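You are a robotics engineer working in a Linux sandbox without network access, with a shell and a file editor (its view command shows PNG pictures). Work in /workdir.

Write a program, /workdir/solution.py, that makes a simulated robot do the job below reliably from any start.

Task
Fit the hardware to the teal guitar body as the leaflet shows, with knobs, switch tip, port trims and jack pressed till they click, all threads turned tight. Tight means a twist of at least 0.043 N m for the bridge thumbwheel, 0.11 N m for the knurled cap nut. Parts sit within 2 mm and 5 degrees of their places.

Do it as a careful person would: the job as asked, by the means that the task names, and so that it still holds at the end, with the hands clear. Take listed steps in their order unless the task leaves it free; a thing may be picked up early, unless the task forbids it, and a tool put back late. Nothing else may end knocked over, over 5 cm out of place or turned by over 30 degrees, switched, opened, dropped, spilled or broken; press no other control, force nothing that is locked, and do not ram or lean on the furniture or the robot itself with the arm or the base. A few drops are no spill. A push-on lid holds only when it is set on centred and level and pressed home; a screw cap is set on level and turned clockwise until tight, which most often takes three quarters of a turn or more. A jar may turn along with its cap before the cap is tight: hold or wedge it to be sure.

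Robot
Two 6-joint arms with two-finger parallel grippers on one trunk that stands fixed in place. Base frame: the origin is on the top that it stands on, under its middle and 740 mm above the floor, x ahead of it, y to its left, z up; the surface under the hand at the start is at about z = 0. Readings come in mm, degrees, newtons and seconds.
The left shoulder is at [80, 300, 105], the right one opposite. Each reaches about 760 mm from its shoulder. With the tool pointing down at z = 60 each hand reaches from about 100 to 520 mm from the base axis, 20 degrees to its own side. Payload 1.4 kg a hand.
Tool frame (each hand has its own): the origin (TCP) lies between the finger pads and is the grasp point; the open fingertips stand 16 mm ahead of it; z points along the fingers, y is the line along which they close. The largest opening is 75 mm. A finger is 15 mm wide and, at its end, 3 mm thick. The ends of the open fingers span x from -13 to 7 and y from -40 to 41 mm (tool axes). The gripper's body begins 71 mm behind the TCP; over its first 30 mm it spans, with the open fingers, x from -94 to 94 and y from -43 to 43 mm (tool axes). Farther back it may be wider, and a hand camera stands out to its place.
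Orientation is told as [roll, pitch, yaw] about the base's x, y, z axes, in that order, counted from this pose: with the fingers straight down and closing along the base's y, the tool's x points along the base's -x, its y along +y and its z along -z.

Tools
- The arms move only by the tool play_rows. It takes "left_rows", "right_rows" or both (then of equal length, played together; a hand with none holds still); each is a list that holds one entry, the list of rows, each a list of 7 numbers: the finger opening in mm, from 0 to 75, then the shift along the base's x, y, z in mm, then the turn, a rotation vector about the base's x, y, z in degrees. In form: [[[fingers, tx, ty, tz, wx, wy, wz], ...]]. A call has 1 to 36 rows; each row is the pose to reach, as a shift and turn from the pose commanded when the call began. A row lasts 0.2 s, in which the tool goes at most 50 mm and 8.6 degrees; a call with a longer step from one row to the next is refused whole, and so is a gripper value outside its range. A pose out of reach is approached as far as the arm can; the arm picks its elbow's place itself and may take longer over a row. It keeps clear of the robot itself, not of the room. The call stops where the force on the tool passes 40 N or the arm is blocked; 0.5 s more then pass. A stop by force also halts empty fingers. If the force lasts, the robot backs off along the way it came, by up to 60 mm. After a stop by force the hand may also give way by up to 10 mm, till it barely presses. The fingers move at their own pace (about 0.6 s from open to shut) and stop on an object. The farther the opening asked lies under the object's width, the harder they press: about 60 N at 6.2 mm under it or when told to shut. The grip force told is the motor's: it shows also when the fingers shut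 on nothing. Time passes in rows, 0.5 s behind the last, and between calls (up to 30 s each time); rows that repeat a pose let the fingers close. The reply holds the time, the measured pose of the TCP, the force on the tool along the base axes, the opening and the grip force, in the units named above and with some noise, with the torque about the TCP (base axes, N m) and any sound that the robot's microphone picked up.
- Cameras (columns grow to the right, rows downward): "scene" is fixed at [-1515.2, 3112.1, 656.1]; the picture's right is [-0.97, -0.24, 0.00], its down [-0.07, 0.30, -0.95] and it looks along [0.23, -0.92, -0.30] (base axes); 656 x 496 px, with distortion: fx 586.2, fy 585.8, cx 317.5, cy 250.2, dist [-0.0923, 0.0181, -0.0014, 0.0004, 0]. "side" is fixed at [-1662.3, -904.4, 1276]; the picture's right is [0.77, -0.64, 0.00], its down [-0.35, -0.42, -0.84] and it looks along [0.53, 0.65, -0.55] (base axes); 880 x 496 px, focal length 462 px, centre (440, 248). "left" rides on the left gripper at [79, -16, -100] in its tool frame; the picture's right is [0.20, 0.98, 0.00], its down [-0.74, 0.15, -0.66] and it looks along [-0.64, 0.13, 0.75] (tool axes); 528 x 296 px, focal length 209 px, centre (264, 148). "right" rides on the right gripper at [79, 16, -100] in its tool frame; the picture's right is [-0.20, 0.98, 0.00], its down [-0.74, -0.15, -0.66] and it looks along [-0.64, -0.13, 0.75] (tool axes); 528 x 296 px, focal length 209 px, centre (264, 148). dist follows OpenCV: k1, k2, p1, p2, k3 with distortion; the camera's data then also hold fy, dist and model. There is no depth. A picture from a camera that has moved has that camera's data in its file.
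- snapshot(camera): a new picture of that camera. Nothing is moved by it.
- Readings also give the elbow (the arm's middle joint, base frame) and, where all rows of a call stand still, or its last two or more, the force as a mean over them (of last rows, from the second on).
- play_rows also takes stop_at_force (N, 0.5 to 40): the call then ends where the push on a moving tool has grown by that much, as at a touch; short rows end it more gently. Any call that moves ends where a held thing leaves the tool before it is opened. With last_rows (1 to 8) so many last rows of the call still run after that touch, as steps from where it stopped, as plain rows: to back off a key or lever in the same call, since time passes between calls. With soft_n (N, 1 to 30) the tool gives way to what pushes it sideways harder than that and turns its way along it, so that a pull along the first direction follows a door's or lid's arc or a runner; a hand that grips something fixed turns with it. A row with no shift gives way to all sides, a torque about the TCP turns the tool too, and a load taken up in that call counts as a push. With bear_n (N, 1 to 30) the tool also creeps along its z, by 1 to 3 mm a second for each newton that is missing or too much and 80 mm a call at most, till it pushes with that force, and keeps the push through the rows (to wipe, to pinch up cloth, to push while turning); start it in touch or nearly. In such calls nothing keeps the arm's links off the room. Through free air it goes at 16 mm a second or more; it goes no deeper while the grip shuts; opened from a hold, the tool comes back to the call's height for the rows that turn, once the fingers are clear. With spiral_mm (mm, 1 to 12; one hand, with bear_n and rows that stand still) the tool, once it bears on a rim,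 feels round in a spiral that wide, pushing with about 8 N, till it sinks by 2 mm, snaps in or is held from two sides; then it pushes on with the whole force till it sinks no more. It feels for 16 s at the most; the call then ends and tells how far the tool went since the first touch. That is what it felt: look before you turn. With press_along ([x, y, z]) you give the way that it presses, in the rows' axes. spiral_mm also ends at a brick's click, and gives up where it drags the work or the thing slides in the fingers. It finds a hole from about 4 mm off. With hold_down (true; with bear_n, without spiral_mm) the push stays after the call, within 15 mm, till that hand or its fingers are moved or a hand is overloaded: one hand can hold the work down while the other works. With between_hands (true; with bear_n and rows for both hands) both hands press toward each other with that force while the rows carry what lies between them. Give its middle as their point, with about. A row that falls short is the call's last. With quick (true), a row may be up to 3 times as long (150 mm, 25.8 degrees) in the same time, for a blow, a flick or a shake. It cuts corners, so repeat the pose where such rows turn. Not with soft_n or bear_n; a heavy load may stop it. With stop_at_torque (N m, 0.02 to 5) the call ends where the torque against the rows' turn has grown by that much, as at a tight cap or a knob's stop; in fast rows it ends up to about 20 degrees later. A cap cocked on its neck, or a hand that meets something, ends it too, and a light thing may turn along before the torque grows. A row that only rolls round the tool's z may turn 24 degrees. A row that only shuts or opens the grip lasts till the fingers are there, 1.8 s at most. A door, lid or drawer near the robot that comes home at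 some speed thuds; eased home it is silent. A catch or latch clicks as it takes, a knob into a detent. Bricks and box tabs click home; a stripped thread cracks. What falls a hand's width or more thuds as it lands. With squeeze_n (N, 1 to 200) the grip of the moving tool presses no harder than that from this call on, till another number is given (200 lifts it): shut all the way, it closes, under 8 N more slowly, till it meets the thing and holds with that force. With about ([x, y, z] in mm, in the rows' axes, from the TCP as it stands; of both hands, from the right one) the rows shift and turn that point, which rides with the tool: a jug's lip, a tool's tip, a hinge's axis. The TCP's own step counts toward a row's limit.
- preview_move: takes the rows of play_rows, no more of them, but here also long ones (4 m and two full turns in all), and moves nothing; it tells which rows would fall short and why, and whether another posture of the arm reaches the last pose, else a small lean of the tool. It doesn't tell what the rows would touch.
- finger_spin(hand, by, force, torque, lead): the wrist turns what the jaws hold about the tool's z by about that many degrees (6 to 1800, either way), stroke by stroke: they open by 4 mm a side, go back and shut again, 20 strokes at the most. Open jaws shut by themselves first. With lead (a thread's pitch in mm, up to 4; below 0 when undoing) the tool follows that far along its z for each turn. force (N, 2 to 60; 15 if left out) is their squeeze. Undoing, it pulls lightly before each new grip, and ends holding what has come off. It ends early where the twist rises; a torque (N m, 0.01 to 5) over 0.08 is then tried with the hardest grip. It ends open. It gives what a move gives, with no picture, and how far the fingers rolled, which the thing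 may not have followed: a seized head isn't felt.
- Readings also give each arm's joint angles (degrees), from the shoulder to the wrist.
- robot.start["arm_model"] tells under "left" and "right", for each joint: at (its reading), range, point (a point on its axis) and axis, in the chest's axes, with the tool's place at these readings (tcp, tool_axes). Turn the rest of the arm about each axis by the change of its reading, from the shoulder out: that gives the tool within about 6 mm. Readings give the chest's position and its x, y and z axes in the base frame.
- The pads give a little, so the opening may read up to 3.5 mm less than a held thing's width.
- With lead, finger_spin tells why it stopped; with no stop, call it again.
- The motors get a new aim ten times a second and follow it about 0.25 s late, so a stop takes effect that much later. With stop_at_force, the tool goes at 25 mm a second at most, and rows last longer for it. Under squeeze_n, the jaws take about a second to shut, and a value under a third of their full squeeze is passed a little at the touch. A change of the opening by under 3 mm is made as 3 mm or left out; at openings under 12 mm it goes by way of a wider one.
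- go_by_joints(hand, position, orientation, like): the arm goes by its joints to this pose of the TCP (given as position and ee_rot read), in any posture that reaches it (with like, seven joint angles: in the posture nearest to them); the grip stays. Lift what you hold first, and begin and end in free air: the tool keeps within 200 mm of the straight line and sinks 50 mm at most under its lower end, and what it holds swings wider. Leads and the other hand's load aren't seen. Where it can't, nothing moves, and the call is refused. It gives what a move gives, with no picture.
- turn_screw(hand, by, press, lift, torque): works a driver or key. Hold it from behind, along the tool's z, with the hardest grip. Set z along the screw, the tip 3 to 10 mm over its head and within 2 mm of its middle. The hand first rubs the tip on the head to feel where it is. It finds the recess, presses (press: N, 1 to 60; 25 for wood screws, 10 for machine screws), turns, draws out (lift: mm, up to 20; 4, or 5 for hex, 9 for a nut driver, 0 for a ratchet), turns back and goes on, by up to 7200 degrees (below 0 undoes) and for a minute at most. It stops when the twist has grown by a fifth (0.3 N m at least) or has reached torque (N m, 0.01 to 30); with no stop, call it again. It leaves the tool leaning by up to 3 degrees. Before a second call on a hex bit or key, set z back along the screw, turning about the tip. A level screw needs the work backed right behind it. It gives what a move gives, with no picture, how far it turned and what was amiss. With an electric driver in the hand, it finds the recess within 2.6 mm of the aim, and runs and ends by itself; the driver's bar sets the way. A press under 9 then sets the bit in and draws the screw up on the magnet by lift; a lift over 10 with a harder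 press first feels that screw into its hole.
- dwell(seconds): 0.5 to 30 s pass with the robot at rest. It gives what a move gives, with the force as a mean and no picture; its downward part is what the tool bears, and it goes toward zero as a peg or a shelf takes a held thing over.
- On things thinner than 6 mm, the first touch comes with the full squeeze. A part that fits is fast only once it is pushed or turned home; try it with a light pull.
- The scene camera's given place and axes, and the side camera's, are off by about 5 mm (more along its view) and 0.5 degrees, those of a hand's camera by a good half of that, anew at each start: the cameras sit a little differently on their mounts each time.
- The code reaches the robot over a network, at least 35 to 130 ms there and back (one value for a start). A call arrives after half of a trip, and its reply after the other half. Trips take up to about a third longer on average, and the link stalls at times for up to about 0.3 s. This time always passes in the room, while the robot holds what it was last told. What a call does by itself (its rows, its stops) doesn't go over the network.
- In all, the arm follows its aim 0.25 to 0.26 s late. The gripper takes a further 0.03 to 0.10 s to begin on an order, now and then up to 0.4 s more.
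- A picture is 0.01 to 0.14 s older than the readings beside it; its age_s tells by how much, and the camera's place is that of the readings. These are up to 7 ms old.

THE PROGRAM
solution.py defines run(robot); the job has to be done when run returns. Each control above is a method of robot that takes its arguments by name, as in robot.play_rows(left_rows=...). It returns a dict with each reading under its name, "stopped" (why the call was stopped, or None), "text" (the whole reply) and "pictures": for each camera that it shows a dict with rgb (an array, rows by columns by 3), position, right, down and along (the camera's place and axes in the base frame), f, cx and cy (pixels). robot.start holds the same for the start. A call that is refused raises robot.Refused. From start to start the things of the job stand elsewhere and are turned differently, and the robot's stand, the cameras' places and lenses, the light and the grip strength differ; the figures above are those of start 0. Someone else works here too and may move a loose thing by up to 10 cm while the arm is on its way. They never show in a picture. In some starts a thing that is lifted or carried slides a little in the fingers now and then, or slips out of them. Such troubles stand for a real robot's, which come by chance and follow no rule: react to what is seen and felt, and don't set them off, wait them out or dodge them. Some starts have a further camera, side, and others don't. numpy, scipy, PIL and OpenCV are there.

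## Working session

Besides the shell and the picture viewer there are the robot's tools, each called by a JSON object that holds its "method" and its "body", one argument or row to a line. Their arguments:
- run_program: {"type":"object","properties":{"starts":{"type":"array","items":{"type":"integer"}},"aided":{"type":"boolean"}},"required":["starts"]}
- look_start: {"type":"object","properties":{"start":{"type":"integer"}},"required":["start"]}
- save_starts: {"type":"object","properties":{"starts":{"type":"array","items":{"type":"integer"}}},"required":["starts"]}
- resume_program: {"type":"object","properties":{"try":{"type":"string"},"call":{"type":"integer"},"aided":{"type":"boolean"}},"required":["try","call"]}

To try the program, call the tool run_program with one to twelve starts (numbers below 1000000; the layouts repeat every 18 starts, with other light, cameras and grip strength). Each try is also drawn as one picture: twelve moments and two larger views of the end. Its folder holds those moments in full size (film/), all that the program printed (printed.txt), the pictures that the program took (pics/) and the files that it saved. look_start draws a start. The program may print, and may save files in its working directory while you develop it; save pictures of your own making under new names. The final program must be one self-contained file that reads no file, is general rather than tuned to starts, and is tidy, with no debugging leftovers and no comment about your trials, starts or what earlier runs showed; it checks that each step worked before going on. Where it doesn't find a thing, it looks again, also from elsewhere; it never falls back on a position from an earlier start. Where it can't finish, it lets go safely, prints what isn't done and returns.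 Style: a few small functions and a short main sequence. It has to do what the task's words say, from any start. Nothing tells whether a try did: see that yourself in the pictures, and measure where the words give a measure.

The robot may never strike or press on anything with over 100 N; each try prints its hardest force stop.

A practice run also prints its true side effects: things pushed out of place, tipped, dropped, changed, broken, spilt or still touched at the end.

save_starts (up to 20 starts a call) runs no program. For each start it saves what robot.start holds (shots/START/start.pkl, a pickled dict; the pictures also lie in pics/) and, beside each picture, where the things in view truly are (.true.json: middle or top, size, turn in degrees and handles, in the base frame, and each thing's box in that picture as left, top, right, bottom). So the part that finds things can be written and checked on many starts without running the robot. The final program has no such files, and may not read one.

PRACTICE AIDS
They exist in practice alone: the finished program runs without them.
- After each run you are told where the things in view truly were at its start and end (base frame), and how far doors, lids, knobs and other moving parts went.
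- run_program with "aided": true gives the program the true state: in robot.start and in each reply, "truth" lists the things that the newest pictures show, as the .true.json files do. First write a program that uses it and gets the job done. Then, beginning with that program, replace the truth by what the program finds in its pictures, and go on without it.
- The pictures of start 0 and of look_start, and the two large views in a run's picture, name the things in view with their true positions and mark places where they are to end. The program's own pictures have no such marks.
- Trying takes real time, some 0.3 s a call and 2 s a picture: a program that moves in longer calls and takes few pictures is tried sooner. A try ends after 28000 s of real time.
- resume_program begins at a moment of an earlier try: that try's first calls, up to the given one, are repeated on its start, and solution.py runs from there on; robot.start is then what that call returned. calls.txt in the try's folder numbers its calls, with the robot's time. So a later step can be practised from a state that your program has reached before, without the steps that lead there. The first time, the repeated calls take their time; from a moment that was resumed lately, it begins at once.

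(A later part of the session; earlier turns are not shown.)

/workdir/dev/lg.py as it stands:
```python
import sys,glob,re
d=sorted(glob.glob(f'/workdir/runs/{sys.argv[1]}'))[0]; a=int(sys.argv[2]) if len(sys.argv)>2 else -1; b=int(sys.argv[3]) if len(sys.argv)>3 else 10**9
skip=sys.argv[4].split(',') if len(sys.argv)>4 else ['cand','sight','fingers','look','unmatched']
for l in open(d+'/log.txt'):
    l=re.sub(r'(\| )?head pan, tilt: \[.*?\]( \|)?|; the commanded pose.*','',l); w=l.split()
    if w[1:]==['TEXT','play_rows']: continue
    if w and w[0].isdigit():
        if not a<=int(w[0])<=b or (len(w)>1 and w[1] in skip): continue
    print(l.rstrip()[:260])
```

{"method": "run_program", "body": {
  "starts": [126,127,128,129,130,131,132,133,134,135,136,137]
}}

```text
start 126: the program ran to its end; ended at 2387 s after 1505 calls; force stops 0; side effects: none; picture: runs/034_start126/film.png
truly, at the start (base frame, mm): open black pickup middle [153.0, -444.0, 12.0], turned 109.0 degrees; covered silver pickup middle [405.0, -410.0, 12.0], turned 73.0 degrees; pickup ring middle [280.0, -615.0, 4.0], turned 174.0 degrees; pickup ring middle [548.0, -402.0, 4.0], turned -38.0 degrees; gold bridge middle [235.0, 129.0, 6.0], turned -91.0 degrees; silver tailpiece middle [409.0, 131.0, 6.0], turned -75.0 degrees; control panel middle [301.0, 213.0, 18.0], turned 19.0 degrees; black knob middle [50.0, 173.0, 9.0], turned -135.0 degrees; black knob middle [402.0, 300.0, 9.0], turned -96.0 degrees; black knob middle [228.0, 298.0, 9.0], turned -124.0 degrees; black knob middle [556.0, 186.0, 9.0], turned -144.0 degrees; knurled cap nut middle [326.0, -493.0, 27.0], turned -88.0 degrees; knurled cap nut middle [366.0, -492.0, 27.0], turned -88.0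 degrees; amber switch tip middle [406.0, -491.0, 29.0], turned -88.0 degrees; jack socket middle [270.0, -361.0, 10.0], turned -105.0 degrees; small port trim middle [296.0, 407.0, 8.0], turned -129.0 degrees
truly, at the end (base frame, mm): open black pickup middle [351.0, -88.0, 40.0], turned -90.0 degrees; covered silver pickup middle [352.0, -172.0, 40.0], turned 90.0 degrees; pickup ring middle [351.0, -173.0, 42.0], turned 90.0 degrees; pickup ring middle [351.0, -88.0, 42.0], turned -90.0 degrees; gold bridge middle [351.0, -43.0, 52.0], turned -90.0 degrees; silver tailpiece middle [351.0, 12.0, 47.0], turned -90.0 degrees; control panel middle [256.0, -41.0, 39.0], turned -90.0 degrees; black knob middle [256.0, -39.0, 51.0], turned -169.0 degrees; black knob middle [255.0, 23.0, 51.0], turned -53.0 degrees; black knob middle [255.0, -8.0, 51.0], turned 54.0 degrees; black knob middle [256.0, -70.0, 51.0], turned 137.0 degrees; knurled cap nut middle [393.0, 12.0, 56.0], turned -134.0 degrees; knurled cap nut middle [309.0, 11.0, 56.0], turned -123.0 degrees; amber switch tip middle [256.0, -104.0, 58.0], turned 0.0 degrees; jack socket middle [214.0, -26.0, 31.0], turned 167.0 degrees; small port trim middle [467.0, -23.0, 34.0], turned 77.0 degrees
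Not fitted: nothing. Fitted but not confirmed: nothing.

start 127: the program ran to its end; ended at 563 s after 314 calls; force stops 6, the hardest at 47 N; side effects: none; picture: runs/034_start127/film.png
truly, at the start (base frame, mm): open black pickup middle [245.0, -358.0, 12.0], turned 2.0 degrees; covered silver pickup middle [395.0, -387.0, 12.0], turned 159.0 degrees; pickup ring middle [96.0, -457.0, 4.0], turned 33.0 degrees; pickup ring middle [448.0, -609.0, 4.0], turned -15.0 degrees; silver tailpiece middle [427.0, 125.0, 6.0], turned -77.0 degrees; control panel middle [511.0, 212.0, 18.0], turned 9.0 degrees; black knob middle [439.0, 414.0, 9.0], turned -47.0 degrees; black knob middle [552.0, 320.0, 9.0], turned 91.0 degrees; bridge thumbwheel middle [265.0, -505.0, 23.0], turned -90.0 degrees; knurled cap nut middle [345.0, -505.0, 27.0], turned -90.0 degrees; bridge thumbwheel middle [305.0, -505.0, 23.0], turned -90.0 degrees; knurled cap nut middle [385.0, -505.0, 27.0], turned -90.0 degrees; amber switch tip middle [425.0, -505.0, 29.0], turned -90.0 degrees; small port trim middle [485.0, 300.0, 8.0], turned 49.0 degrees; small port trim middle [341.0, 230.0, 8.0], turned 87.0 degrees; peg board middle [365.0, -505.0, 13.0], turned -90.0 degrees
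truly, at the end (base frame, mm): open black pickup middle [353.0, -89.0, 40.0], turned -90.0 degrees; covered silver pickup middle [374.0, -445.0, 19.0], turned -177.0 degrees; pickup ring middle [96.0, -457.0, 4.0], turned 33.0 degrees; pickup ring middle [448.0, -609.0, 4.0], turned -15.0 degrees; control panel middle [511.0, 212.0, 18.0], turned 9.0 degrees; knurled cap nut middle [345.0, -505.0, 27.0], turned -90.0 degrees; jack socket middle [549.0, -417.0, 10.0], turned -13.0 degrees; peg board middle [365.0, -505.0, 13.0], turned -90.0 degrees
Stopped: the silver pickup could not be fitted.
Not fitted: silver pickup, pickup ring, pickup ring, tailpiece, cap nut, cap nut, thumbwheel, thumbwheel, bridge, control panel, switch tip, knob, knob, knob, knob, jack, large port trim, small port trim, small port trim. Fitted but not confirmed: nothing.

start 128: the program ran to its end; ended at 2468 s after 1688 calls; force stops 0; side effects: none; picture: runs/034_start128/film.png
truly, at the start (base frame, mm): open black pickup middle [283.0, -317.0, 12.0], turned 170.0 degrees; covered silver pickup middle [503.0, -266.0, 12.0], turned 168.0 degrees; pickup ring middle [152.0, -230.0, 4.0], turned 96.0 degrees; pickup ring middle [330.0, -474.0, 4.0], turned -129.0 degrees; gold bridge middle [124.0, 168.0, 6.0], turned -122.0 degrees; silver tailpiece middle [383.0, 272.0, 6.0], turned 90.0 degrees; control panel middle [565.0, 328.0, 18.0], turned -21.0 degrees; black knob middle [445.0, 533.0, 9.0], turned 73.0 degrees; black knob middle [459.0, 231.0, 9.0], turned -156.0 degrees; black knob middle [387.0, 498.0, 9.0], turned 96.0 degrees; bridge thumbwheel middle [359.0, -374.0, 23.0], turned -86.0 degrees; knurled cap nut middle [439.0, -368.0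, 27.0], turned -86.0 degrees; bridge thumbwheel middle [399.0, -371.0, 23.0], turned -86.0 degrees; knurled cap nut middle [479.0, -365.0, 27.0], turned -86.0 degrees; amber switch tip middle [519.0, -362.0, 29.0], turned -86.0 degrees; jack socket middle [246.0, -416.0, 10.0], turned 71.0 degrees
truly, at the end (base frame, mm): open black pickup middle [351.0, 12.0, 40.0], turned 90.0 degrees; covered silver pickup middle [351.0, -72.0, 40.0], turned 90.0 degrees; pickup ring middle [351.0, -73.0, 42.0], turned -90.0 degrees; pickup ring middle [351.0, 12.0, 42.0], turned -90.0 degrees; gold bridge middle [352.0, 57.0, 52.0], turned -90.0 degrees; silver tailpiece middle [352.0, 112.0, 47.0], turned 89.0 degrees; control panel middle [256.0, 60.0, 39.0], turned -90.0 degrees; black knob middle [256.0, 93.0, 51.0], turned 143.0 degrees; black knob middle [256.0, 124.0, 51.0], turned -173.0 degrees; black knob middle [256.0, 62.0, 51.0], turned 136.0 degrees; black knob middle [256.0, 31.0, 51.0], turned -55.0 degrees; bridge thumbwheel middle [389.0, 57.0, 43.0], turned 60.0 degrees; knurled cap nut middle [394.0, 112.0, 56.0], turned 17.0 degrees; bridge thumbwheel middle [315.0, 57.0, 43.0], turned 59.0 degrees; knurled cap nut middle [310.0, 112.0, 56.0], turned 31.0 degrees; amber switch tip middle [256.0, -3.0, 58.0], turned -164.0 degrees
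Not fitted: nothing. Fitted but not confirmed: nothing.

start 129: the program ran to its end; ended at 2142 s after 1407 calls; force stops 0; side effects: none; picture: runs/034_start129/film.png
truly, at the start (base frame, mm): open black pickup middle [160.0, -724.0, 12.0], turned 75.0 degrees; covered silver pickup middle [392.0, -541.0, 12.0], turned -177.0 degrees; pickup ring middle [196.0, -561.0, 4.0], turned -118.0 degrees; pickup ring middle [559.0, -597.0, 4.0], turned -76.0 degrees; gold bridge middle [291.0, -92.0, 6.0], turned 90.0 degrees; silver tailpiece middle [133.0, 73.0, 6.0], turned 129.0 degrees; control panel middle [363.0, -23.0, 18.0], turned 5.0 degrees; black knob middle [285.0, 168.0, 9.0], turned 126.0 degrees; black knob middle [415.0, 193.0, 9.0], turned 16.0 degrees; black knob middle [112.0, -19.0, 9.0], turned -145.0 degrees; black knob middle [483.0, 6.0, 9.0], turned 170.0 degrees; bridge thumbwheel middle [265.0, -705.0, 23.0], turned -90.0 degrees; knurled cap nut middle [345.0, -705.0, 27.0], turned -90.0 degrees; bridge thumbwheel middle [305.0, -705.0, 23.0], turned -90.0 degrees; knurled cap nut middle [385.0, -705.0, 27.0], turned -90.0 degrees; amber switch tip middle [425.0, -705.0, 29.0], turned -90.0 degrees
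truly, at the end (base frame, mm): open black pickup middle [351.0, -287.0, 40.0], turned 90.0 degrees; covered silver pickup middle [352.0, -371.0, 40.0], turned -90.0 degrees; pickup ring middle [351.0, -287.0, 42.0], turned -90.0 degrees; pickup ring middle [352.0, -371.0, 42.0], turned -90.0 degrees; gold bridge middle [352.0, -242.0, 52.0], turned 90.0 degrees; silver tailpiece middle [352.0, -187.0, 47.0], turned 90.0 degrees; control panel middle [257.0, -239.0, 39.0], turned -90.0 degrees; black knob middle [256.0, -207.0, 51.0], turned -146.0 degrees; black knob middle [257.0, -269.0, 51.0], turned -106.0 degrees; black knob middle [256.0, -176.0, 51.0], turned 137.0 degrees; black knob middle [257.0, -238.0, 51.0], turned -80.0 degrees; knurled cap nut middle [394.0, -187.0, 56.0], turned 107.0 degrees; bridge thumbwheel middle [315.0, -242.0, 43.0], turned -166.0 degrees; knurled cap nut middle [310.0, -187.0, 56.0], turned -168.0 degrees; amber switch tip middle [257.0, -303.0, 56.0], turned -45.0 degrees; jack socket middle [215.0, -225.0, 31.0], turned 145.0 degrees
Not fitted: nothing. Fitted but not confirmed: nothing.

start 130: the program ran to its end; ended at 2317 s after 1539 calls; force stops 0; side effects: none; picture: runs/034_start130/film.png
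truly, at the start (base frame, mm): open black pickup middle [126.0, 13.0, 12.0], turned 39.0 degrees; covered silver pickup middle [419.0, -82.0, 12.0], turned -20.0 degrees; pickup ring middle [334.0, -302.0, 4.0], turned 64.0 degrees; pickup ring middle [564.0, -87.0, 4.0], turned -49.0 degrees; gold bridge middle [291.0, 486.0, 6.0], turned -60.0 degrees; silver tailpiece middle [322.0, 593.0, 6.0], turned -85.0 degrees; control panel middle [383.0, 758.0, 18.0], turned 28.0 degrees; black knob middle [463.0, 601.0, 9.0], turned -67.0 degrees; black knob middle [123.0, 553.0, 9.0], turned 37.0 degrees; black knob middle [427.0, 497.0, 9.0], turned 108.0 degrees; black knob middle [508.0, 450.0, 9.0], turned -48.0 degrees; knurled cap nut middle [362.0, -181.0, 27.0], turned -84.0 degrees; amber switch tip middle [401.0, -177.0, 29.0], turned -84.0 degrees; jack socket middle [423.0, -269.0, 10.0], turned -16.0 degrees; small port trim middle [182.0, 461.0, 8.0], turned -27.0 degrees; large port trim middle [555.0, 616.0, 8.0], turned -101.0 degrees
truly, at the end (base frame, mm): open black pickup middle [352.0, 212.0, 40.0], turned 90.0 degrees; covered silver pickup middle [352.0, 129.0, 40.0], turned -90.0 degrees; pickup ring middle [351.0, 213.0, 42.0], turned -90.0 degrees; pickup ring middle [352.0, 129.0, 42.0], turned -90.0 degrees; gold bridge middle [353.0, 258.0, 52.0], turned -90.0 degrees; silver tailpiece middle [353.0, 313.0, 47.0], turned -90.0 degrees; control panel middle [258.0, 261.0, 39.0], turned -90.0 degrees; black knob middle [258.0, 231.0, 51.0], turned -121.0 degrees; black knob middle [257.0, 293.0, 51.0], turned 34.0 degrees; black knob middle [257.0, 324.0, 51.0], turned -7.0 degrees; black knob middle [258.0, 262.0, 51.0], turned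 145.0 degrees; bridge thumbwheel middle [389.0, 257.0, 43.0], turned -164.0 degrees; bridge thumbwheel middle [315.0, 257.0, 43.0], turned -46.0 degrees; knurled cap nut middle [310.0, 312.0, 56.0], turned -162.0 degrees; amber switch tip middle [258.0, 197.0, 56.0], turned -15.0 degrees; jack socket middle [215.0, 275.0, 31.0], turned 71.0 degrees
Not fitted: nothing. Fitted but not confirmed: nothing.

start 131: the program ran to its end; ended at 2371 s after 1519 calls; force stops 0; side effects: none; picture: runs/034_start131/film.png
truly, at the start (base frame, mm): open black pickup middle [646.0, -126.0, 12.0], turned 42.0 degrees; covered silver pickup middle [129.0, -44.0, 12.0], turned 44.0 degrees; pickup ring middle [311.0, -80.0, 4.0], turned -32.0 degrees; pickup ring middle [435.0, -126.0, 4.0], turned -126.0 degrees; gold bridge middle [553.0, 472.0, 6.0], turned -92.0 degrees; silver tailpiece middle [547.0, 641.0, 6.0], turned 76.0 degrees; control panel middle [405.0, 458.0, 18.0], turned -5.0 degrees; black knob middle [482.0, 528.0, 9.0], turned -166.0 degrees; amber switch tip middle [367.0, -236.0, 29.0], turned -91.0 degrees; jack socket middle [448.0, -316.0, 10.0], turned -32.0 degrees; large port trim middle [161.0, 551.0, 8.0], turned 29.0 degrees; small port trim middle [341.0, 700.0, 8.0], turned 105.0 degrees; teal guitar body middle [358.0, 201.0, 29.0], turned -90.0 degrees; peg board middle [307.0, -234.0, 13.0], turned -91.0 degrees; lid middle [615.0, -350.0, 88.0], turned -90.0 degrees; biscuit tin middle [615.0, -350.0, 43.0], turned -90.0 degrees
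truly, at the end (base frame, mm): open black pickup middle [351.0, 213.0, 40.0], turned -90.0 degrees; covered silver pickup middle [351.0, 129.0, 40.0], turned -90.0 degrees; pickup ring middle [350.0, 213.0, 42.0], turned 90.0 degrees; pickup ring middle [351.0, 130.0, 42.0], turned -90.0 degrees; gold bridge middle [350.0, 258.0, 52.0], turned -90.0 degrees; silver tailpiece middle [350.0, 313.0, 47.0], turned 90.0 degrees; control panel middle [255.0, 260.0, 39.0], turned -90.0 degrees; black knob middle [254.0, 324.0, 51.0], turned -155.0 degrees; black knob middle [255.0, 262.0, 51.0], turned -102.0 degrees; black knob middle [255.0, 231.0, 51.0], turned -87.0 degrees; black knob middle [254.0, 293.0, 51.0], turned -25.0 degrees; bridge thumbwheel middle [387.0, 258.0, 43.0], turned -45.0 degrees; bridge thumbwheel middle [313.0, 258.0, 43.0], turned -60.0 degrees; knurled cap nut middle [308.0, 313.0, 56.0], turned -13.0 degrees; amber switch tip middle [255.0, 197.0, 56.0], turned -61.0 degrees; jack socket middle [213.0, 275.0, 31.0], turned 104.0 degrees
Not fitted: nothing. Fitted but not confirmed: nothing.

start 132: the program ran to its end; ended at 2046 s after 1393 calls; force stops 0; side effects: none; picture: runs/034_start132/film.png
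truly, at the start (base frame, mm): open black pickup middle [442.0, 55.0, 12.0], turned -175.0 degrees; covered silver pickup middle [103.0, -54.0, 12.0], turned -79.0 degrees; pickup ring middle [60.0, 140.0, 4.0], turned -89.0 degrees; pickup ring middle [234.0, -210.0, 4.0], turned 50.0 degrees; gold bridge middle [374.0, 675.0, 6.0], turned 3.0 degrees; silver tailpiece middle [445.0, 562.0, 6.0], turned -52.0 degrees; control panel middle [558.0, 806.0, 18.0], turned -11.0 degrees; black knob middle [303.0, 531.0, 9.0], turned -42.0 degrees; amber switch tip middle [451.0, -42.0, 29.0], turned -93.0 degrees; jack socket middle [561.0, -6.0, 10.0], turned 159.0 degrees; large port trim middle [244.0, 749.0, 8.0], turned 170.0 degrees; small port trim middle [484.0, 640.0, 8.0], turned 129.0 degrees; teal guitar body middle [358.0, 301.0, 29.0], turned -90.0 degrees; lid middle [615.0, -250.0, 88.0], turned -90.0 degrees; hardware leaflet middle [644.0, 300.0, 133.0], turned -90.0 degrees; biscuit tin middle [615.0, -250.0, 43.0], turned -90.0 degrees
truly, at the end (base frame, mm): open black pickup middle [353.0, 313.0, 40.0], turned -90.0 degrees; covered silver pickup middle [352.0, 229.0, 40.0], turned -90.0 degrees; pickup ring middle [351.0, 230.0, 42.0], turned 90.0 degrees; pickup ring middle [353.0, 314.0, 42.0], turned 90.0 degrees; gold bridge middle [352.0, 358.0, 52.0], turned -90.0 degrees; silver tailpiece middle [352.0, 413.0, 47.0], turned -90.0 degrees; control panel middle [257.0, 361.0, 39.0], turned -90.0 degrees; black knob middle [257.0, 363.0, 51.0], turned -48.0 degrees; black knob middle [257.0, 425.0, 51.0], turned -134.0 degrees; black knob middle [257.0, 394.0, 51.0], turned 11.0 degrees; black knob middle [257.0, 332.0, 51.0], turned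 -45.0 degrees; bridge thumbwheel middle [315.0, 358.0, 43.0], turned 62.0 degrees; knurled cap nut middle [310.0, 413.0, 56.0], turned 160.0 degrees; amber switch tip middle [257.0, 298.0, 56.0], turned -45.0 degrees; jack socket middle [215.0, 376.0, 31.0], turned 131.0 degrees; small port trim middle [445.0, 295.0, 34.0], turned 134.0 degrees
Not fitted: nothing. Fitted but not confirmed: nothing.

start 133: the program ran to its end; ended at 2294 s after 1496 calls; force stops 0; side effects: none; picture: runs/034_start133/film.png
truly, at the start (base frame, mm): open black pickup middle [446.0, 18.0, 12.0], turned 89.0 degrees; covered silver pickup middle [601.0, -97.0, 12.0], turned -70.0 degrees; pickup ring middle [300.0, -225.0, 4.0], turned 8.0 degrees; pickup ring middle [127.0, 57.0, 4.0], turned 80.0 degrees; gold bridge middle [177.0, 517.0, 6.0], turned 77.0 degrees; silver tailpiece middle [532.0, 643.0, 6.0], turned 29.0 degrees; control panel middle [383.0, 575.0, 18.0], turned 40.0 degrees; black knob middle [368.0, 715.0, 9.0], turned -11.0 degrees; black knob middle [100.0, 551.0, 9.0], turned 12.0 degrees; black knob middle [406.0, 707.0, 9.0], turned -85.0 degrees; black knob middle [527.0, 548.0, 9.0], turned -169.0 degrees; bridge thumbwheel middle [272.0, -102.0, 23.0], turned -85.0 degrees; knurled cap nut middle [352.0, -95.0, 27.0], turned -85.0 degrees; bridge thumbwheel middle [312.0, -98.0, 23.0], turned -85.0 degrees; knurled cap nut middle [392.0, -91.0, 27.0], turned -85.0 degrees; amber switch tip middle [432.0, -88.0, 29.0], turned -85.0 degrees
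truly, at the end (base frame, mm): open black pickup middle [351.0, 313.0, 40.0], turned 90.0 degrees; covered silver pickup middle [351.0, 229.0, 40.0], turned -90.0 degrees; pickup ring middle [351.0, 229.0, 42.0], turned 90.0 degrees; pickup ring middle [352.0, 313.0, 42.0], turned 90.0 degrees; gold bridge middle [352.0, 357.0, 52.0], turned -90.0 degrees; silver tailpiece middle [351.0, 412.0, 47.0], turned -90.0 degrees; control panel middle [256.0, 360.0, 39.0], turned -90.0 degrees; black knob middle [256.0, 393.0, 51.0], turned 93.0 degrees; black knob middle [256.0, 424.0, 51.0], turned 9.0 degrees; black knob middle [256.0, 362.0, 51.0], turned 15.0 degrees; black knob middle [256.0, 331.0, 51.0], turned 103.0 degrees; knurled cap nut middle [393.0, 412.0, 56.0], turned -179.0 degrees; bridge thumbwheel middle [315.0, 357.0, 43.0], turned -136.0 degrees; knurled cap nut middle [309.0, 412.0, 56.0], turned -44.0 degrees; amber switch tip middle [256.0, 297.0, 57.0], turned -164.0 degrees; jack socket middle [215.0, 375.0, 31.0], turned 110.0 degrees
Not fitted: nothing. Fitted but not confirmed: nothing.

start 134: the program ran to its end; ended at 2297 s after 1483 calls; force stops 0; side effects: none; picture: runs/034_start134/film.png
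truly, at the start (base frame, mm): open black pickup middle [78.0, -455.0, 12.0], turned -148.0 degrees; covered silver pickup middle [257.0, -608.0, 12.0], turned -97.0 degrees; pickup ring middle [325.0, -809.0, 4.0], turned -132.0 degrees; pickup ring middle [450.0, -547.0, 4.0], turned 44.0 degrees; gold bridge middle [352.0, 235.0, 6.0], turned 102.0 degrees; silver tailpiece middle [525.0, 113.0, 6.0], turned 89.0 degrees; control panel middle [436.0, -79.0, 18.0], turned -1.0 degrees; black knob middle [513.0, 50.0, 9.0], turned -42.0 degrees; black knob middle [477.0, 166.0, 9.0], turned 2.0 degrees; jack socket middle [551.0, -669.0, 10.0], turned 150.0 degrees; large port trim middle [419.0, 66.0, 8.0], turned 164.0 degrees; teal guitar body middle [358.0, -299.0, 29.0], turned -90.0 degrees; hardware leaflet middle [642.0, -187.0, 133.0], turned -91.0 degrees; peg board middle [367.0, -693.0, 13.0], turned -86.0 degrees
truly, at the end (base frame, mm): open black pickup middle [351.0, -287.0, 40.0], turned -90.0 degrees; covered silver pickup middle [351.0, -371.0, 40.0], turned -90.0 degrees; pickup ring middle [351.0, -371.0, 42.0], turned -90.0 degrees; gold bridge middle [351.0, -242.0, 52.0], turned 90.0 degrees; silver tailpiece middle [351.0, -187.0, 47.0], turned -90.0 degrees; control panel middle [256.0, -239.0, 39.0], turned -90.0 degrees; black knob middle [256.0, -269.0, 51.0], turned 105.0 degrees; large port trim middle [459.0, -261.0, 34.0], turned 133.0 degrees; small port trim middle [467.0, -222.0, 34.0], turned 50.0 degrees; peg board middle [367.0, -693.0, 13.0], turned -87.0 degrees
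Not fitted: nothing. Fitted but not confirmed: nothing.

start 135: the program ran to its end; ended at 2252 s after 1504 calls; force stops 0; side effects: none; picture: runs/034_start135/film.png
truly, at the start (base frame, mm): open black pickup middle [186.0, -159.0, 12.0], turned -8.0 degrees; covered silver pickup middle [291.0, -142.0, 12.0], turned -152.0 degrees; pickup ring middle [366.0, -254.0, 4.0], turned -89.0 degrees; pickup ring middle [528.0, -178.0, 4.0], turned 169.0 degrees; gold bridge middle [233.0, 401.0, 6.0], turned 2.0 degrees; silver tailpiece middle [323.0, 521.0, 6.0], turned 75.0 degrees; control panel middle [358.0, 415.0, 18.0], turned 155.0 degrees; black knob middle [229.0, 498.0, 9.0], turned 29.0 degrees; black knob middle [486.0, 431.0, 9.0], turned 122.0 degrees; black knob middle [283.0, 311.0, 9.0], turned -151.0 degrees; amber switch tip middle [336.0, -325.0, 29.0], turned -82.0 degrees; jack socket middle [452.0, -267.0, 10.0], turned -37.0 degrees; small port trim middle [501.0, 348.0, 8.0], turned -44.0 degrees; large port trim middle [586.0, 443.0, 8.0], turned -40.0 degrees; small port trim middle [608.0, 531.0, 8.0], turned 173.0 degrees; peg board middle [277.0, -333.0, 13.0], turned -82.0 degrees
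truly, at the end (base frame, mm): open black pickup middle [351.0, 113.0, 40.0], turned 90.0 degrees; covered silver pickup middle [352.0, 28.0, 40.0], turned 90.0 degrees; pickup ring middle [352.0, 28.0, 42.0], turned -90.0 degrees; pickup ring middle [352.0, 113.0, 42.0], turned 90.0 degrees; gold bridge middle [351.0, 157.0, 52.0], turned -89.0 degrees; silver tailpiece middle [350.0, 212.0, 47.0], turned 90.0 degrees; control panel middle [255.0, 159.0, 39.0], turned -90.0 degrees; black knob middle [255.0, 192.0, 51.0], turned 22.0 degrees; black knob middle [255.0, 130.0, 51.0], turned -118.0 degrees; black knob middle [255.0, 223.0, 51.0], turned -150.0 degrees; black knob middle [255.0, 161.0, 51.0], turned -151.0 degrees; bridge thumbwheel middle [388.0, 157.0, 43.0], turned 61.0 degrees; bridge thumbwheel middle [314.0, 157.0, 43.0], turned 166.0 degrees; knurled cap nut middle [308.0, 212.0, 56.0], turned -15.0 degrees; amber switch tip middle [256.0, 96.0, 57.0], turned -77.0 degrees; jack socket middle [213.0, 174.0, 31.0], turned -139.0 degrees
Not fitted: nothing. Fitted but not confirmed: nothing.

start 136: the program ran to its end; ended at 2348 s after 1475 calls; force stops 0; side effects: none; picture: runs/034_start136/film.png
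truly, at the start (base frame, mm): open black pickup middle [418.0, -553.0, 12.0], turned 82.0 degrees; covered silver pickup middle [321.0, -558.0, 12.0], turned -9.0 degrees; pickup ring middle [75.0, -517.0, 4.0], turned 15.0 degrees; pickup ring middle [581.0, -598.0, 4.0], turned -8.0 degrees; gold bridge middle [458.0, 1.0, 6.0], turned 173.0 degrees; control panel middle [180.0, -6.0, 18.0], turned 169.0 degrees; black knob middle [442.0, 213.0, 9.0], turned -22.0 degrees; black knob middle [449.0, -84.0, 9.0], turned 117.0 degrees; black knob middle [495.0, 72.0, 9.0], turned -10.0 degrees; small port trim middle [383.0, 75.0, 8.0], turned 150.0 degrees; large port trim middle [384.0, 140.0, 8.0], turned 180.0 degrees; small port trim middle [480.0, 129.0, 8.0], turned -114.0 degrees; teal guitar body middle [358.0, -299.0, 29.0], turned -90.0 degrees; hardware leaflet middle [638.0, -301.0, 133.0], turned -90.0 degrees
truly, at the end (base frame, mm): gold bridge middle [351.0, -243.0, 52.0], turned 90.0 degrees; silver tailpiece middle [351.0, -188.0, 47.0], turned 90.0 degrees; control panel middle [257.0, -240.0, 39.0], turned -90.0 degrees; black knob middle [256.0, -177.0, 51.0], turned -61.0 degrees; bridge thumbwheel middle [388.0, -243.0, 43.0], turned -18.0 degrees; knurled cap nut middle [393.0, -188.0, 56.0], turned -29.0 degrees; knurled cap nut middle [309.0, -188.0, 56.0], turned -29.0 degrees; small port trim middle [467.0, -223.0, 34.0], turned -29.0 degrees; large port trim middle [459.0, -262.0, 34.0], turned 132.0 degrees; small port trim middle [444.0, -306.0, 34.0], turned 170.0 degrees; peg board middle [292.0, -737.0, 13.0], turned -101.0 degrees
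Not fitted: nothing. Fitted but not confirmed: nothing.

start 137: the program ran to its end; ended at 2197 s after 1511 calls; force stops 0; side effects: none; picture: runs/034_start137/film.png
truly, at the start (base frame, mm): open black pickup middle [142.0, -584.0, 12.0], turned 3.0 degrees; covered silver pickup middle [407.0, -580.0, 12.0], turned -81.0 degrees; pickup ring middle [415.0, -817.0, 4.0], turned -41.0 degrees; pickup ring middle [339.0, -648.0, 4.0], turned 90.0 degrees; gold bridge middle [239.0, 34.0, 6.0], turned 150.0 degrees; silver tailpiece middle [350.0, 47.0, 6.0], turned 91.0 degrees; control panel middle [375.0, 168.0, 18.0], turned -82.0 degrees; black knob middle [533.0, 143.0, 9.0], turned -151.0 degrees; black knob middle [516.0, -61.0, 9.0], turned -31.0 degrees; jack socket middle [334.0, -539.0, 10.0], turned -32.0 degrees; large port trim middle [387.0, -68.0, 8.0], turned -14.0 degrees; small port trim middle [517.0, 67.0, 8.0], turned 56.0 degrees; teal guitar body middle [358.0, -299.0, 29.0], turned -90.0 degrees; hardware leaflet middle [647.0, -322.0, 133.0], turned -90.0 degrees; peg board middle [365.0, -705.0, 13.0], turned -90.0 degrees
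truly, at the end (base frame, mm): open black pickup middle [351.0, -288.0, 40.0], turned 90.0 degrees; pickup ring middle [351.0, -289.0, 42.0], turned 90.0 degrees; gold bridge middle [351.0, -243.0, 52.0], turned 90.0 degrees; silver tailpiece middle [352.0, -188.0, 47.0], turned 90.0 degrees; control panel middle [257.0, -240.0, 39.0], turned -90.0 degrees; black knob middle [257.0, -207.0, 51.0], turned -124.0 degrees; black knob middle [257.0, -176.0, 51.0], turned -72.0 degrees; bridge thumbwheel middle [389.0, -243.0, 43.0], turned 134.0 degrees; knurled cap nut middle [394.0, -188.0, 56.0], turned 108.0 degrees; bridge thumbwheel middle [315.0, -243.0, 43.0], turned -170.0 degrees; knurled cap nut middle [310.0, -188.0, 56.0], turned -165.0 degrees; small port trim middle [468.0, -223.0, 34.0], turned -123.0 degrees; large port trim middle [460.0, -262.0, 34.0], turned 121.0 degrees; small port trim middle [445.0, -306.0, 34.0], turned -21.0 degrees; peg board middle [365.0, -706.0, 13.0], turned -90.0 degrees
Not fitted: nothing. Fitted but not confirmed: nothing.
```

```bash
cd /workdir; for d in runs/034_*; do echo "$d snaps $(grep -c "TEXT.*snap" $d/log.txt) mishaps $(grep -c "PRINT Mishap" $d/log.txt) thud $(grep -c "TEXT.*thud" $d/log.txt) crack $(grep -c "TEXT.*crack" $d/log.txt) $(tail -1 $d/log.txt)"; grep "PRINT Mishap" $d/log.txt | cut -c1-150; done; ls runs/034_start126; cat runs/034_start126/printed.txt | head -20
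```

```text
runs/034_start126 snaps 9 mishaps 1 thud 0 crack 0 1505 END real 2340 cpu 122
178 PRINT Mishap: the silver pickup is not where it was.
runs/034_start127 snaps 0 mishaps 13 thud 0 crack 0 314 END real 591 cpu 119
144 PRINT Mishap: the right arm was stopped: stopped in row 13 (right hand): the held thing left the tool; the commanded pose is now the measured one.
201 PRINT Mishap: the silver pickup lies the other way up.
233 PRINT Mishap: the right hand is held up.
241 PRINT Mishap: the right arm was stopped: stopped in row 3 (right hand): the force on the tool passed its limit at 42 N (the readings are from afte
249 PRINT Mishap: the right hand is held up.
257 PRINT Mishap: the right arm was stopped: stopped in row 3 (right hand): the force on the tool passed its limit at 40 N (the readings are from afte
264 PRINT Mishap: the right arm was stopped: stopped in row 3 (right hand): the force on the tool passed its limit at 47 N (the readings are from afte
272 PRINT Mishap: the right arm was stopped: stopped in row 3 (right hand): the force on the tool passed its limit at 41 N (the readings are from afte
280 PRINT Mishap: the right hand is held up.
288 PRINT Mishap: the right hand is held up.
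295 PRINT Mishap: the right hand is held up.
302 PRINT Mishap: the right arm was stopped: stopped in row 3 (right hand): the force on the tool passed its limit at 44 N (the readings are from afte
311 PRINT Mishap: the right arm was stopped: stopped in row 3 (right hand): the force on the tool passed its limit at 42 N (the readings are from afte
runs/034_start128 snaps 9 mishaps 3 thud 0 crack 0 1688 END real 2531 cpu 182
870 PRINT Mishap: the left arm was stopped: stopped in row 5 (left hand): the held thing left the tool; the commanded pose is now the measured one.
1208 PRINT Mishap: the guitar body is not where it was.
1431 PRINT Mishap: the jack did not go in.
runs/034_start129 snaps 9 mishaps 1 thud 0 crack 0 1407 END real 2137 cpu 122
83 PRINT Mishap: the black pickup is not where it was.
runs/034_start130 snaps 9 mishaps 0 thud 0 crack 0 1539 END real 2432 cpu 121
runs/034_start131 snaps 9 mishaps 0 thud 0 crack 0 1519 END real 2368 cpu 127
runs/034_start132 snaps 9 mishaps 0 thud 0 crack 0 1393 END real 2141 cpu 110
runs/034_start133 snaps 9 mishaps 5 thud 0 crack 0 1496 END real 2345 cpu 154
68 PRINT Mishap: a small port trim is out of reach.
80 PRINT Mishap: a small port trim is out of reach.
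90 PRINT Mishap: a small port trim is out of reach.
1395 PRINT Mishap: the left hand is held up.
1397 PRINT Mishap: the small port trim is gone.
runs/034_start134 snaps 9 mishaps 1 thud 0 crack 0 1483 END real 2223 cpu 125
317 PRINT Mishap: the tailpiece is gone.
runs/034_start135 snaps 9 mishaps 1 thud 0 crack 0 1504 END real 2246 cpu 119
1365 PRINT Mishap: something is in the way of the small port trim.
runs/034_start136 snaps 9 mishaps 1 thud 0 crack 0 1475 END real 2384 cpu 137
206 PRINT Mishap: the pickup ring is gone.
runs/034_start137 snaps 9 mishaps 0 thud 0 crack 0 1511 END real 2275 cpu 118
calls.txt
film
film.png
log.pkl
log.txt
pics
printed.txt
solution.py
Not fitted: nothing. Fitted but not confirmed: nothing.
```

```bash
cd /workdir; python3 dev/lg.py 034_start127 0 400 push,cand,sight,look,fingers,unmatched,load,line,judged,new,gone 2>&1 | cut -c1-260 | head -150
```

```text
85 PLAN black pickup right 2.98 True 0.00 0.00 [239.8 -357.7 0.02] 51 0.00 0.00
90 focus 0.84 324 [0.54 0.07 -0.44 0.06 -0.01 0.00]
92 at grasp [0.21 -0.67 0.13 0.19 0.20 -0.28]
93 gripped 37.6 38 [-0.10 -0.20 -0.30]
97 focus 0.82 370 [-0.41 0.47 -0.18 -0.03 0.01 0.08]
100 focus 0.72 394 [0.71 0.00 0.32 0.03 -0.03 -0.09]
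103 focus 0.75 402 [-0.19 0.25 -0.23 -0.03 0.03 0.05]
109 focus 0.71 391 [0.00 0.20 -0.19 0.06 -0.01 -0.05]
109 PROBE black pickup -0.19 [0.50 -0.13 -0.85] [0.90 -4.20 9.81 0.15 -0.12 0.11] [3.50 1.50 3.90]
113 focus 0.68 382 [-0.40 -0.03 0.47 -0.04 -0.00 0.15]
115 focus 0.74 344 [-0.13 0.04 -0.06 0.03 0.01 -0.08]
119 focus 0.72 344 [0.43 -0.06 -0.58 -0.03 -0.03 0.04]
119 TRY black pickup 0 [0.00 0.00] [-1.67 0.36 9.39 -0.07 0.18 -0.28] 9.99 [4.20 0.30 4.00]
123 focus 0.73 382 [0.25 -0.39 0.33 0.03 -0.03 -0.17]
131 focus 0.72 378 [-0.22 -0.18 -0.79 -0.07 0.05 0.06]
131 TRY black pickup 1 [0.83 -0.18] [0.95 -0.63 0.01 0.31 -0.11 0.21] 9.99 [1.60 2.70 5.10]
135 focus 0.69 719 [0.07 0.22 1.68 0.79 0.13 0.06]
135 INSPECT black pickup 0.87 312 3.03 [-1.36 0.96 2.27 1.31 0.55 -0.12]
135 PLAN silver pickup right 0.00 True 0.00 0.00 [390.9 -386.9 0.19] 51 0.00 0.00
139 focus 0.94 318 [0.43 -0.29 0.59 0.02 0.00 -0.09]
141 at grasp [-0.12 -0.30 -0.85 -0.13 -0.03 -0.06]
142 gripped 38.0 38 [2.10 -0.60 2.70]
144 TEXT play_rows stopped in row 13 (right hand): the held thing left the tool
144 PRINT Mishap: the right arm was stopped: stopped in row 13 (right hand): the held thing left the tool
150 HUNT silver pickup 2 0.87 [356.9 -327.7 22.0] 180.0 180.0 True
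150 PLAN silver pickup right 1016.1 False 20.0 45.0 [356.9 -327.7 22.0] 75 180.0 115.0
154 focus 1.00 181 [-0.15 0.21 0.34 -0.01 -0.02 0.09]
154 RELIEF silver pickup 0.03
154 RELIEF silver pickup 0.07
155 at grasp [-0.14 -0.04 0.32 0.11 -0.21 -0.04]
156 gripped 69.5 70 [0.50 -0.50 0.20]
162 put down [385.5 -396.0 26.4] 115.0 [0.80 -0.10 -1.20]
177 HUNT silver pickup 6 0.62 [397.4 -397.0 19.1] 90.0 90.0 True
177 PLAN silver pickup right 172.7 False 50.0 35.0 [397.4 -397.0 19.1] 75 90.0 5.00
181 focus 0.74 105 [-1.14 0.73 0.42 -0.03 -0.00 0.11]
182 RELIEF silver pickup 0.08
182 RELIEF silver pickup 0.07
184 at grasp [0.44 -0.26 0.16 -0.07 -0.15 -0.04]
185 gripped 69.5 70 [-0.10 0.10 0.20]
195 put down [246.9 -608.0 1.87] 5.00 [0.20 1.10 0.40]
196 PLAN silver pickup right 0.00 True 0.00 0.00 [249.8 -607.7 0.00] 51 0.00 0.00
200 focus 0.56 315 [-0.03 -0.03 0.44 -0.02 0.00 0.03]
201 RELIEF silver pickup 0.08
201 RELIEF silver pickup 0.08
201 PRINT Mishap: the silver pickup lies the other way up.
201 PLAN silver pickup right 892.1 False 41.0 45.0 [251.9 -607.3 22.0] 75 180.0 94.0
205 focus 1.00 179 [-0.41 0.38 0.25 0.00 -0.02 0.08]
206 RELIEF silver pickup 0.02
206 RELIEF silver pickup 0.03
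207 at grasp [0.06 -0.71 0.07 -0.06 0.09 0.09]
208 gripped 69.5 70 [0.30 1.70 0.20]
215 put down [384.2 -396.0 21.5] 94.0 [1.00 0.70 -0.10]
226 HUNT silver pickup 4 0.63 [385.5 -396.8 19.1] 90.0 90.0 True
226 PLAN silver pickup right 373.3 False 10.00 45.0 [385.5 -396.8 19.1] 75 90.0 35.0
230 focus 0.95 101 [-0.56 -0.00 0.18 0.01 -0.02 -0.68]
231 RELIEF silver pickup 0.06
231 RELIEF silver pickup 0.05
233 PRINT Mishap: the right hand is held up.
234 PLAN silver pickup right 372.9 False 10.00 45.0 [385.8 -392.2 19.1] 75 90.0 35.0
238 focus 0.81 92 [-1.01 0.41 0.00 0.00 -0.00 -0.68]
239 RELIEF silver pickup 0.04
239 RELIEF silver pickup 0.04
241 TEXT play_rows stops so far: 1, the hardest at 42 N | stopped in row 3 (right hand): the force on the tool passed its limit at 42 N (the readings are from after the stop)
241 PRINT Mishap: the right arm was stopped: stopped in row 3 (right hand): the force on the tool passed its limit at 42 N (the readings are from after the stop)
242 TEXT play_rows stops so far: 1, the hardest at 42 N
242 PLAN silver pickup right 372.9 False 10.00 45.0 [385.4 -392.7 19.1] 75 90.0 35.0
243 TEXT play_rows stops so far: 1, the hardest at 42 N
245 TEXT play_rows stops so far: 1, the hardest at 42 N
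246 focus 0.91 81 [-0.42 -0.67 0.01 -0.00 -0.00 -0.10]
247 TEXT play_rows stops so far: 1, the hardest at 42 N
247 RELIEF silver pickup 0.05
247 RELIEF silver pickup 0.07
248 TEXT play_rows stops so far: 1, the hardest at 42 N
249 TEXT play_rows stops so far: 1, the hardest at 42 N
249 PRINT Mishap: the right hand is held up.
250 TEXT play_rows stops so far: 1, the hardest at 42 N
250 PLAN silver pickup right 371.8 False 10.00 45.0 [380.8 -401.9 19.1] 75 90.0 35.0
251 TEXT play_rows stops so far: 1, the hardest at 42 N
253 TEXT play_rows stops so far: 1, the hardest at 42 N
254 focus 0.87 84 [-0.70 1.57 -0.00 -0.00 0.00 -0.12]
255 TEXT play_rows stops so far: 1, the hardest at 42 N
255 RELIEF silver pickup 0.06
255 RELIEF silver pickup 0.08
256 TEXT play_rows stops so far: 1, the hardest at 42 N
257 TEXT play_rows stops so far: 2, the hardest at 42 N | stopped in row 3 (right hand): the force on the tool passed its limit at 40 N (the readings are from after the stop)
257 PRINT Mishap: the right arm was stopped: stopped in row 3 (right hand): the force on the tool passed its limit at 40 N (the readings are from after the stop)
258 TEXT play_rows stops so far: 2, the hardest at 42 N
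258 PLAN silver pickup right 371.7 False 10.00 45.0 [380.6 -401.2 19.1] 75 90.0 35.0
259 TEXT play_rows stops so far: 2, the hardest at 42 N
261 TEXT play_rows stops so far: 2, the hardest at 42 N
262 focus 0.58 85 [-0.20 0.47 0.01 0.00 -0.00 -0.05]
262 RELIEF silver pickup 0.37
263 TEXT play_rows stops so far: 2, the hardest at 42 N
264 TEXT play_rows stops so far: 3, the hardest at 47 N | stopped in row 3 (right hand): the force on the tool passed its limit at 47 N (the readings are from after the stop)
264 PRINT Mishap: the right arm was stopped: stopped in row 3 (right hand): the force on the tool passed its limit at 47 N (the readings are from after the stop)
265 TEXT play_rows stops so far: 3, the hardest at 47 N
265 PLAN silver pickup right 369.5 False 10.00 45.0 [375.1 -401.2 19.1] 75 90.0 35.0
266 TEXT play_rows stops so far: 3, the hardest at 47 N
268 TEXT play_rows stops so far: 3, the hardest at 47 N
269 focus 0.87 74 [-0.44 -2.23 -0.00 0.00 -0.00 -0.06]
270 TEXT play_rows stops so far: 3, the hardest at 47 N
270 RELIEF silver pickup 0.21
271 TEXT play_rows stops so far: 3, the hardest at 47 N
272 TEXT play_rows stops so far: 4, the hardest at 47 N | stopped in row 3 (right hand): the force on the tool passed its limit at 41 N (the readings are from after the stop)
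272 PRINT Mishap: the right arm was stopped: stopped in row 3 (right hand): the force on the tool passed its limit at 41 N (the readings are from after the stop)
273 TEXT play_rows stops so far: 4, the hardest at 47 N
273 PLAN silver pickup right 369.6 False 10.00 45.0 [372.6 -410.7 19.1] 75 90.0 35.0
274 TEXT play_rows stops so far: 4, the hardest at 47 N
276 TEXT play_rows stops so far: 4, the hardest at 47 N
277 focus 0.86 79 [-0.64 -1.84 0.00 0.00 -0.00 -0.10]
278 TEXT play_rows stops so far: 4, the hardest at 47 N
278 RELIEF silver pickup 0.22
279 TEXT play_rows stops so far: 4, the hardest at 47 N
280 TEXT play_rows stops so far: 4, the hardest at 47 N
280 PRINT Mishap: the right hand is held up.
281 TEXT play_rows stops so far: 4, the hardest at 47 N
281 PLAN silver pickup right 368.7 False 10.00 45.0 [367.9 -422.0 19.1] 75 90.0 35.0
282 TEXT play_rows stops so far: 4, the hardest at 47 N
284 TEXT play_rows stops so far: 4, the hardest at 47 N
285 focus 0.85 81 [-0.67 0.40 -0.01 0.00 -0.00 -0.21]
286 TEXT play_rows stops so far: 4, the hardest at 47 N
286 RELIEF silver pickup 0.04
286 RELIEF silver pickup 0.06
287 TEXT play_rows stops so far: 4, the hardest at 47 N
288 TEXT play_rows stops so far: 4, the hardest at 47 N
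288 PRINT Mishap: the right hand is held up.
289 TEXT play_rows stops so far: 4, the hardest at 47 N
289 PLAN silver pickup right 368.6 False 10.00 45.0 [367.4 -421.8 19.1] 75 90.0 35.0
290 TEXT play_rows stops so far: 4, the hardest at 47 N
292 TEXT play_rows stops so far: 4, the hardest at 47 N
293 focus 0.84 82 [-1.09 0.56 -0.01 0.00 -0.00 -0.49]
293 RELIEF silver pickup 0.06
293 RELIEF silver pickup 0.07
294 TEXT play_rows stops so far: 4, the hardest at 47 N
295 TEXT play_rows stops so far: 4, the hardest at 47 N
295 PRINT Mishap: the right hand is held up.
296 TEXT play_rows stops so far: 4, the hardest at 47 N
296 PLAN silver pickup right 368.5 False 10.00 45.0 [367.1 -421.7 19.1] 75 90.0 35.0
297 TEXT play_rows stops so far: 4, the hardest at 47 N
299 TEXT play_rows stops so far: 4, the hardest at 47 N
300 focus 0.85 82 [-1.33 0.31 -0.00 0.00 -0.00 -0.77]
300 RELIEF silver pickup 0.05
300 RELIEF silver pickup 0.07
301 TEXT play_rows stops so far: 4, the hardest at 47 N
302 TEXT play_rows stops so far: 5, the hardest at 47 N | stopped in row 3 (right hand): the force on the tool passed its limit at 44 N (the readings are from after the stop)
302 PRINT Mishap: the right arm was stopped: stopped in row 3 (right hand): the force on the tool passed its limit at 44 N (the readings are from after the stop)
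303 TEXT play_rows stops so far: 5, the hardest at 47 N
303 PLAN silver pickup right 368.5 False 10.00 45.0 [366.9 -421.4 19.1] 75 90.0 35.0
304 TEXT play_rows stops so far: 5, the hardest at 47 N
306 TEXT play_rows stops so far: 5, the hardest at 47 N
```

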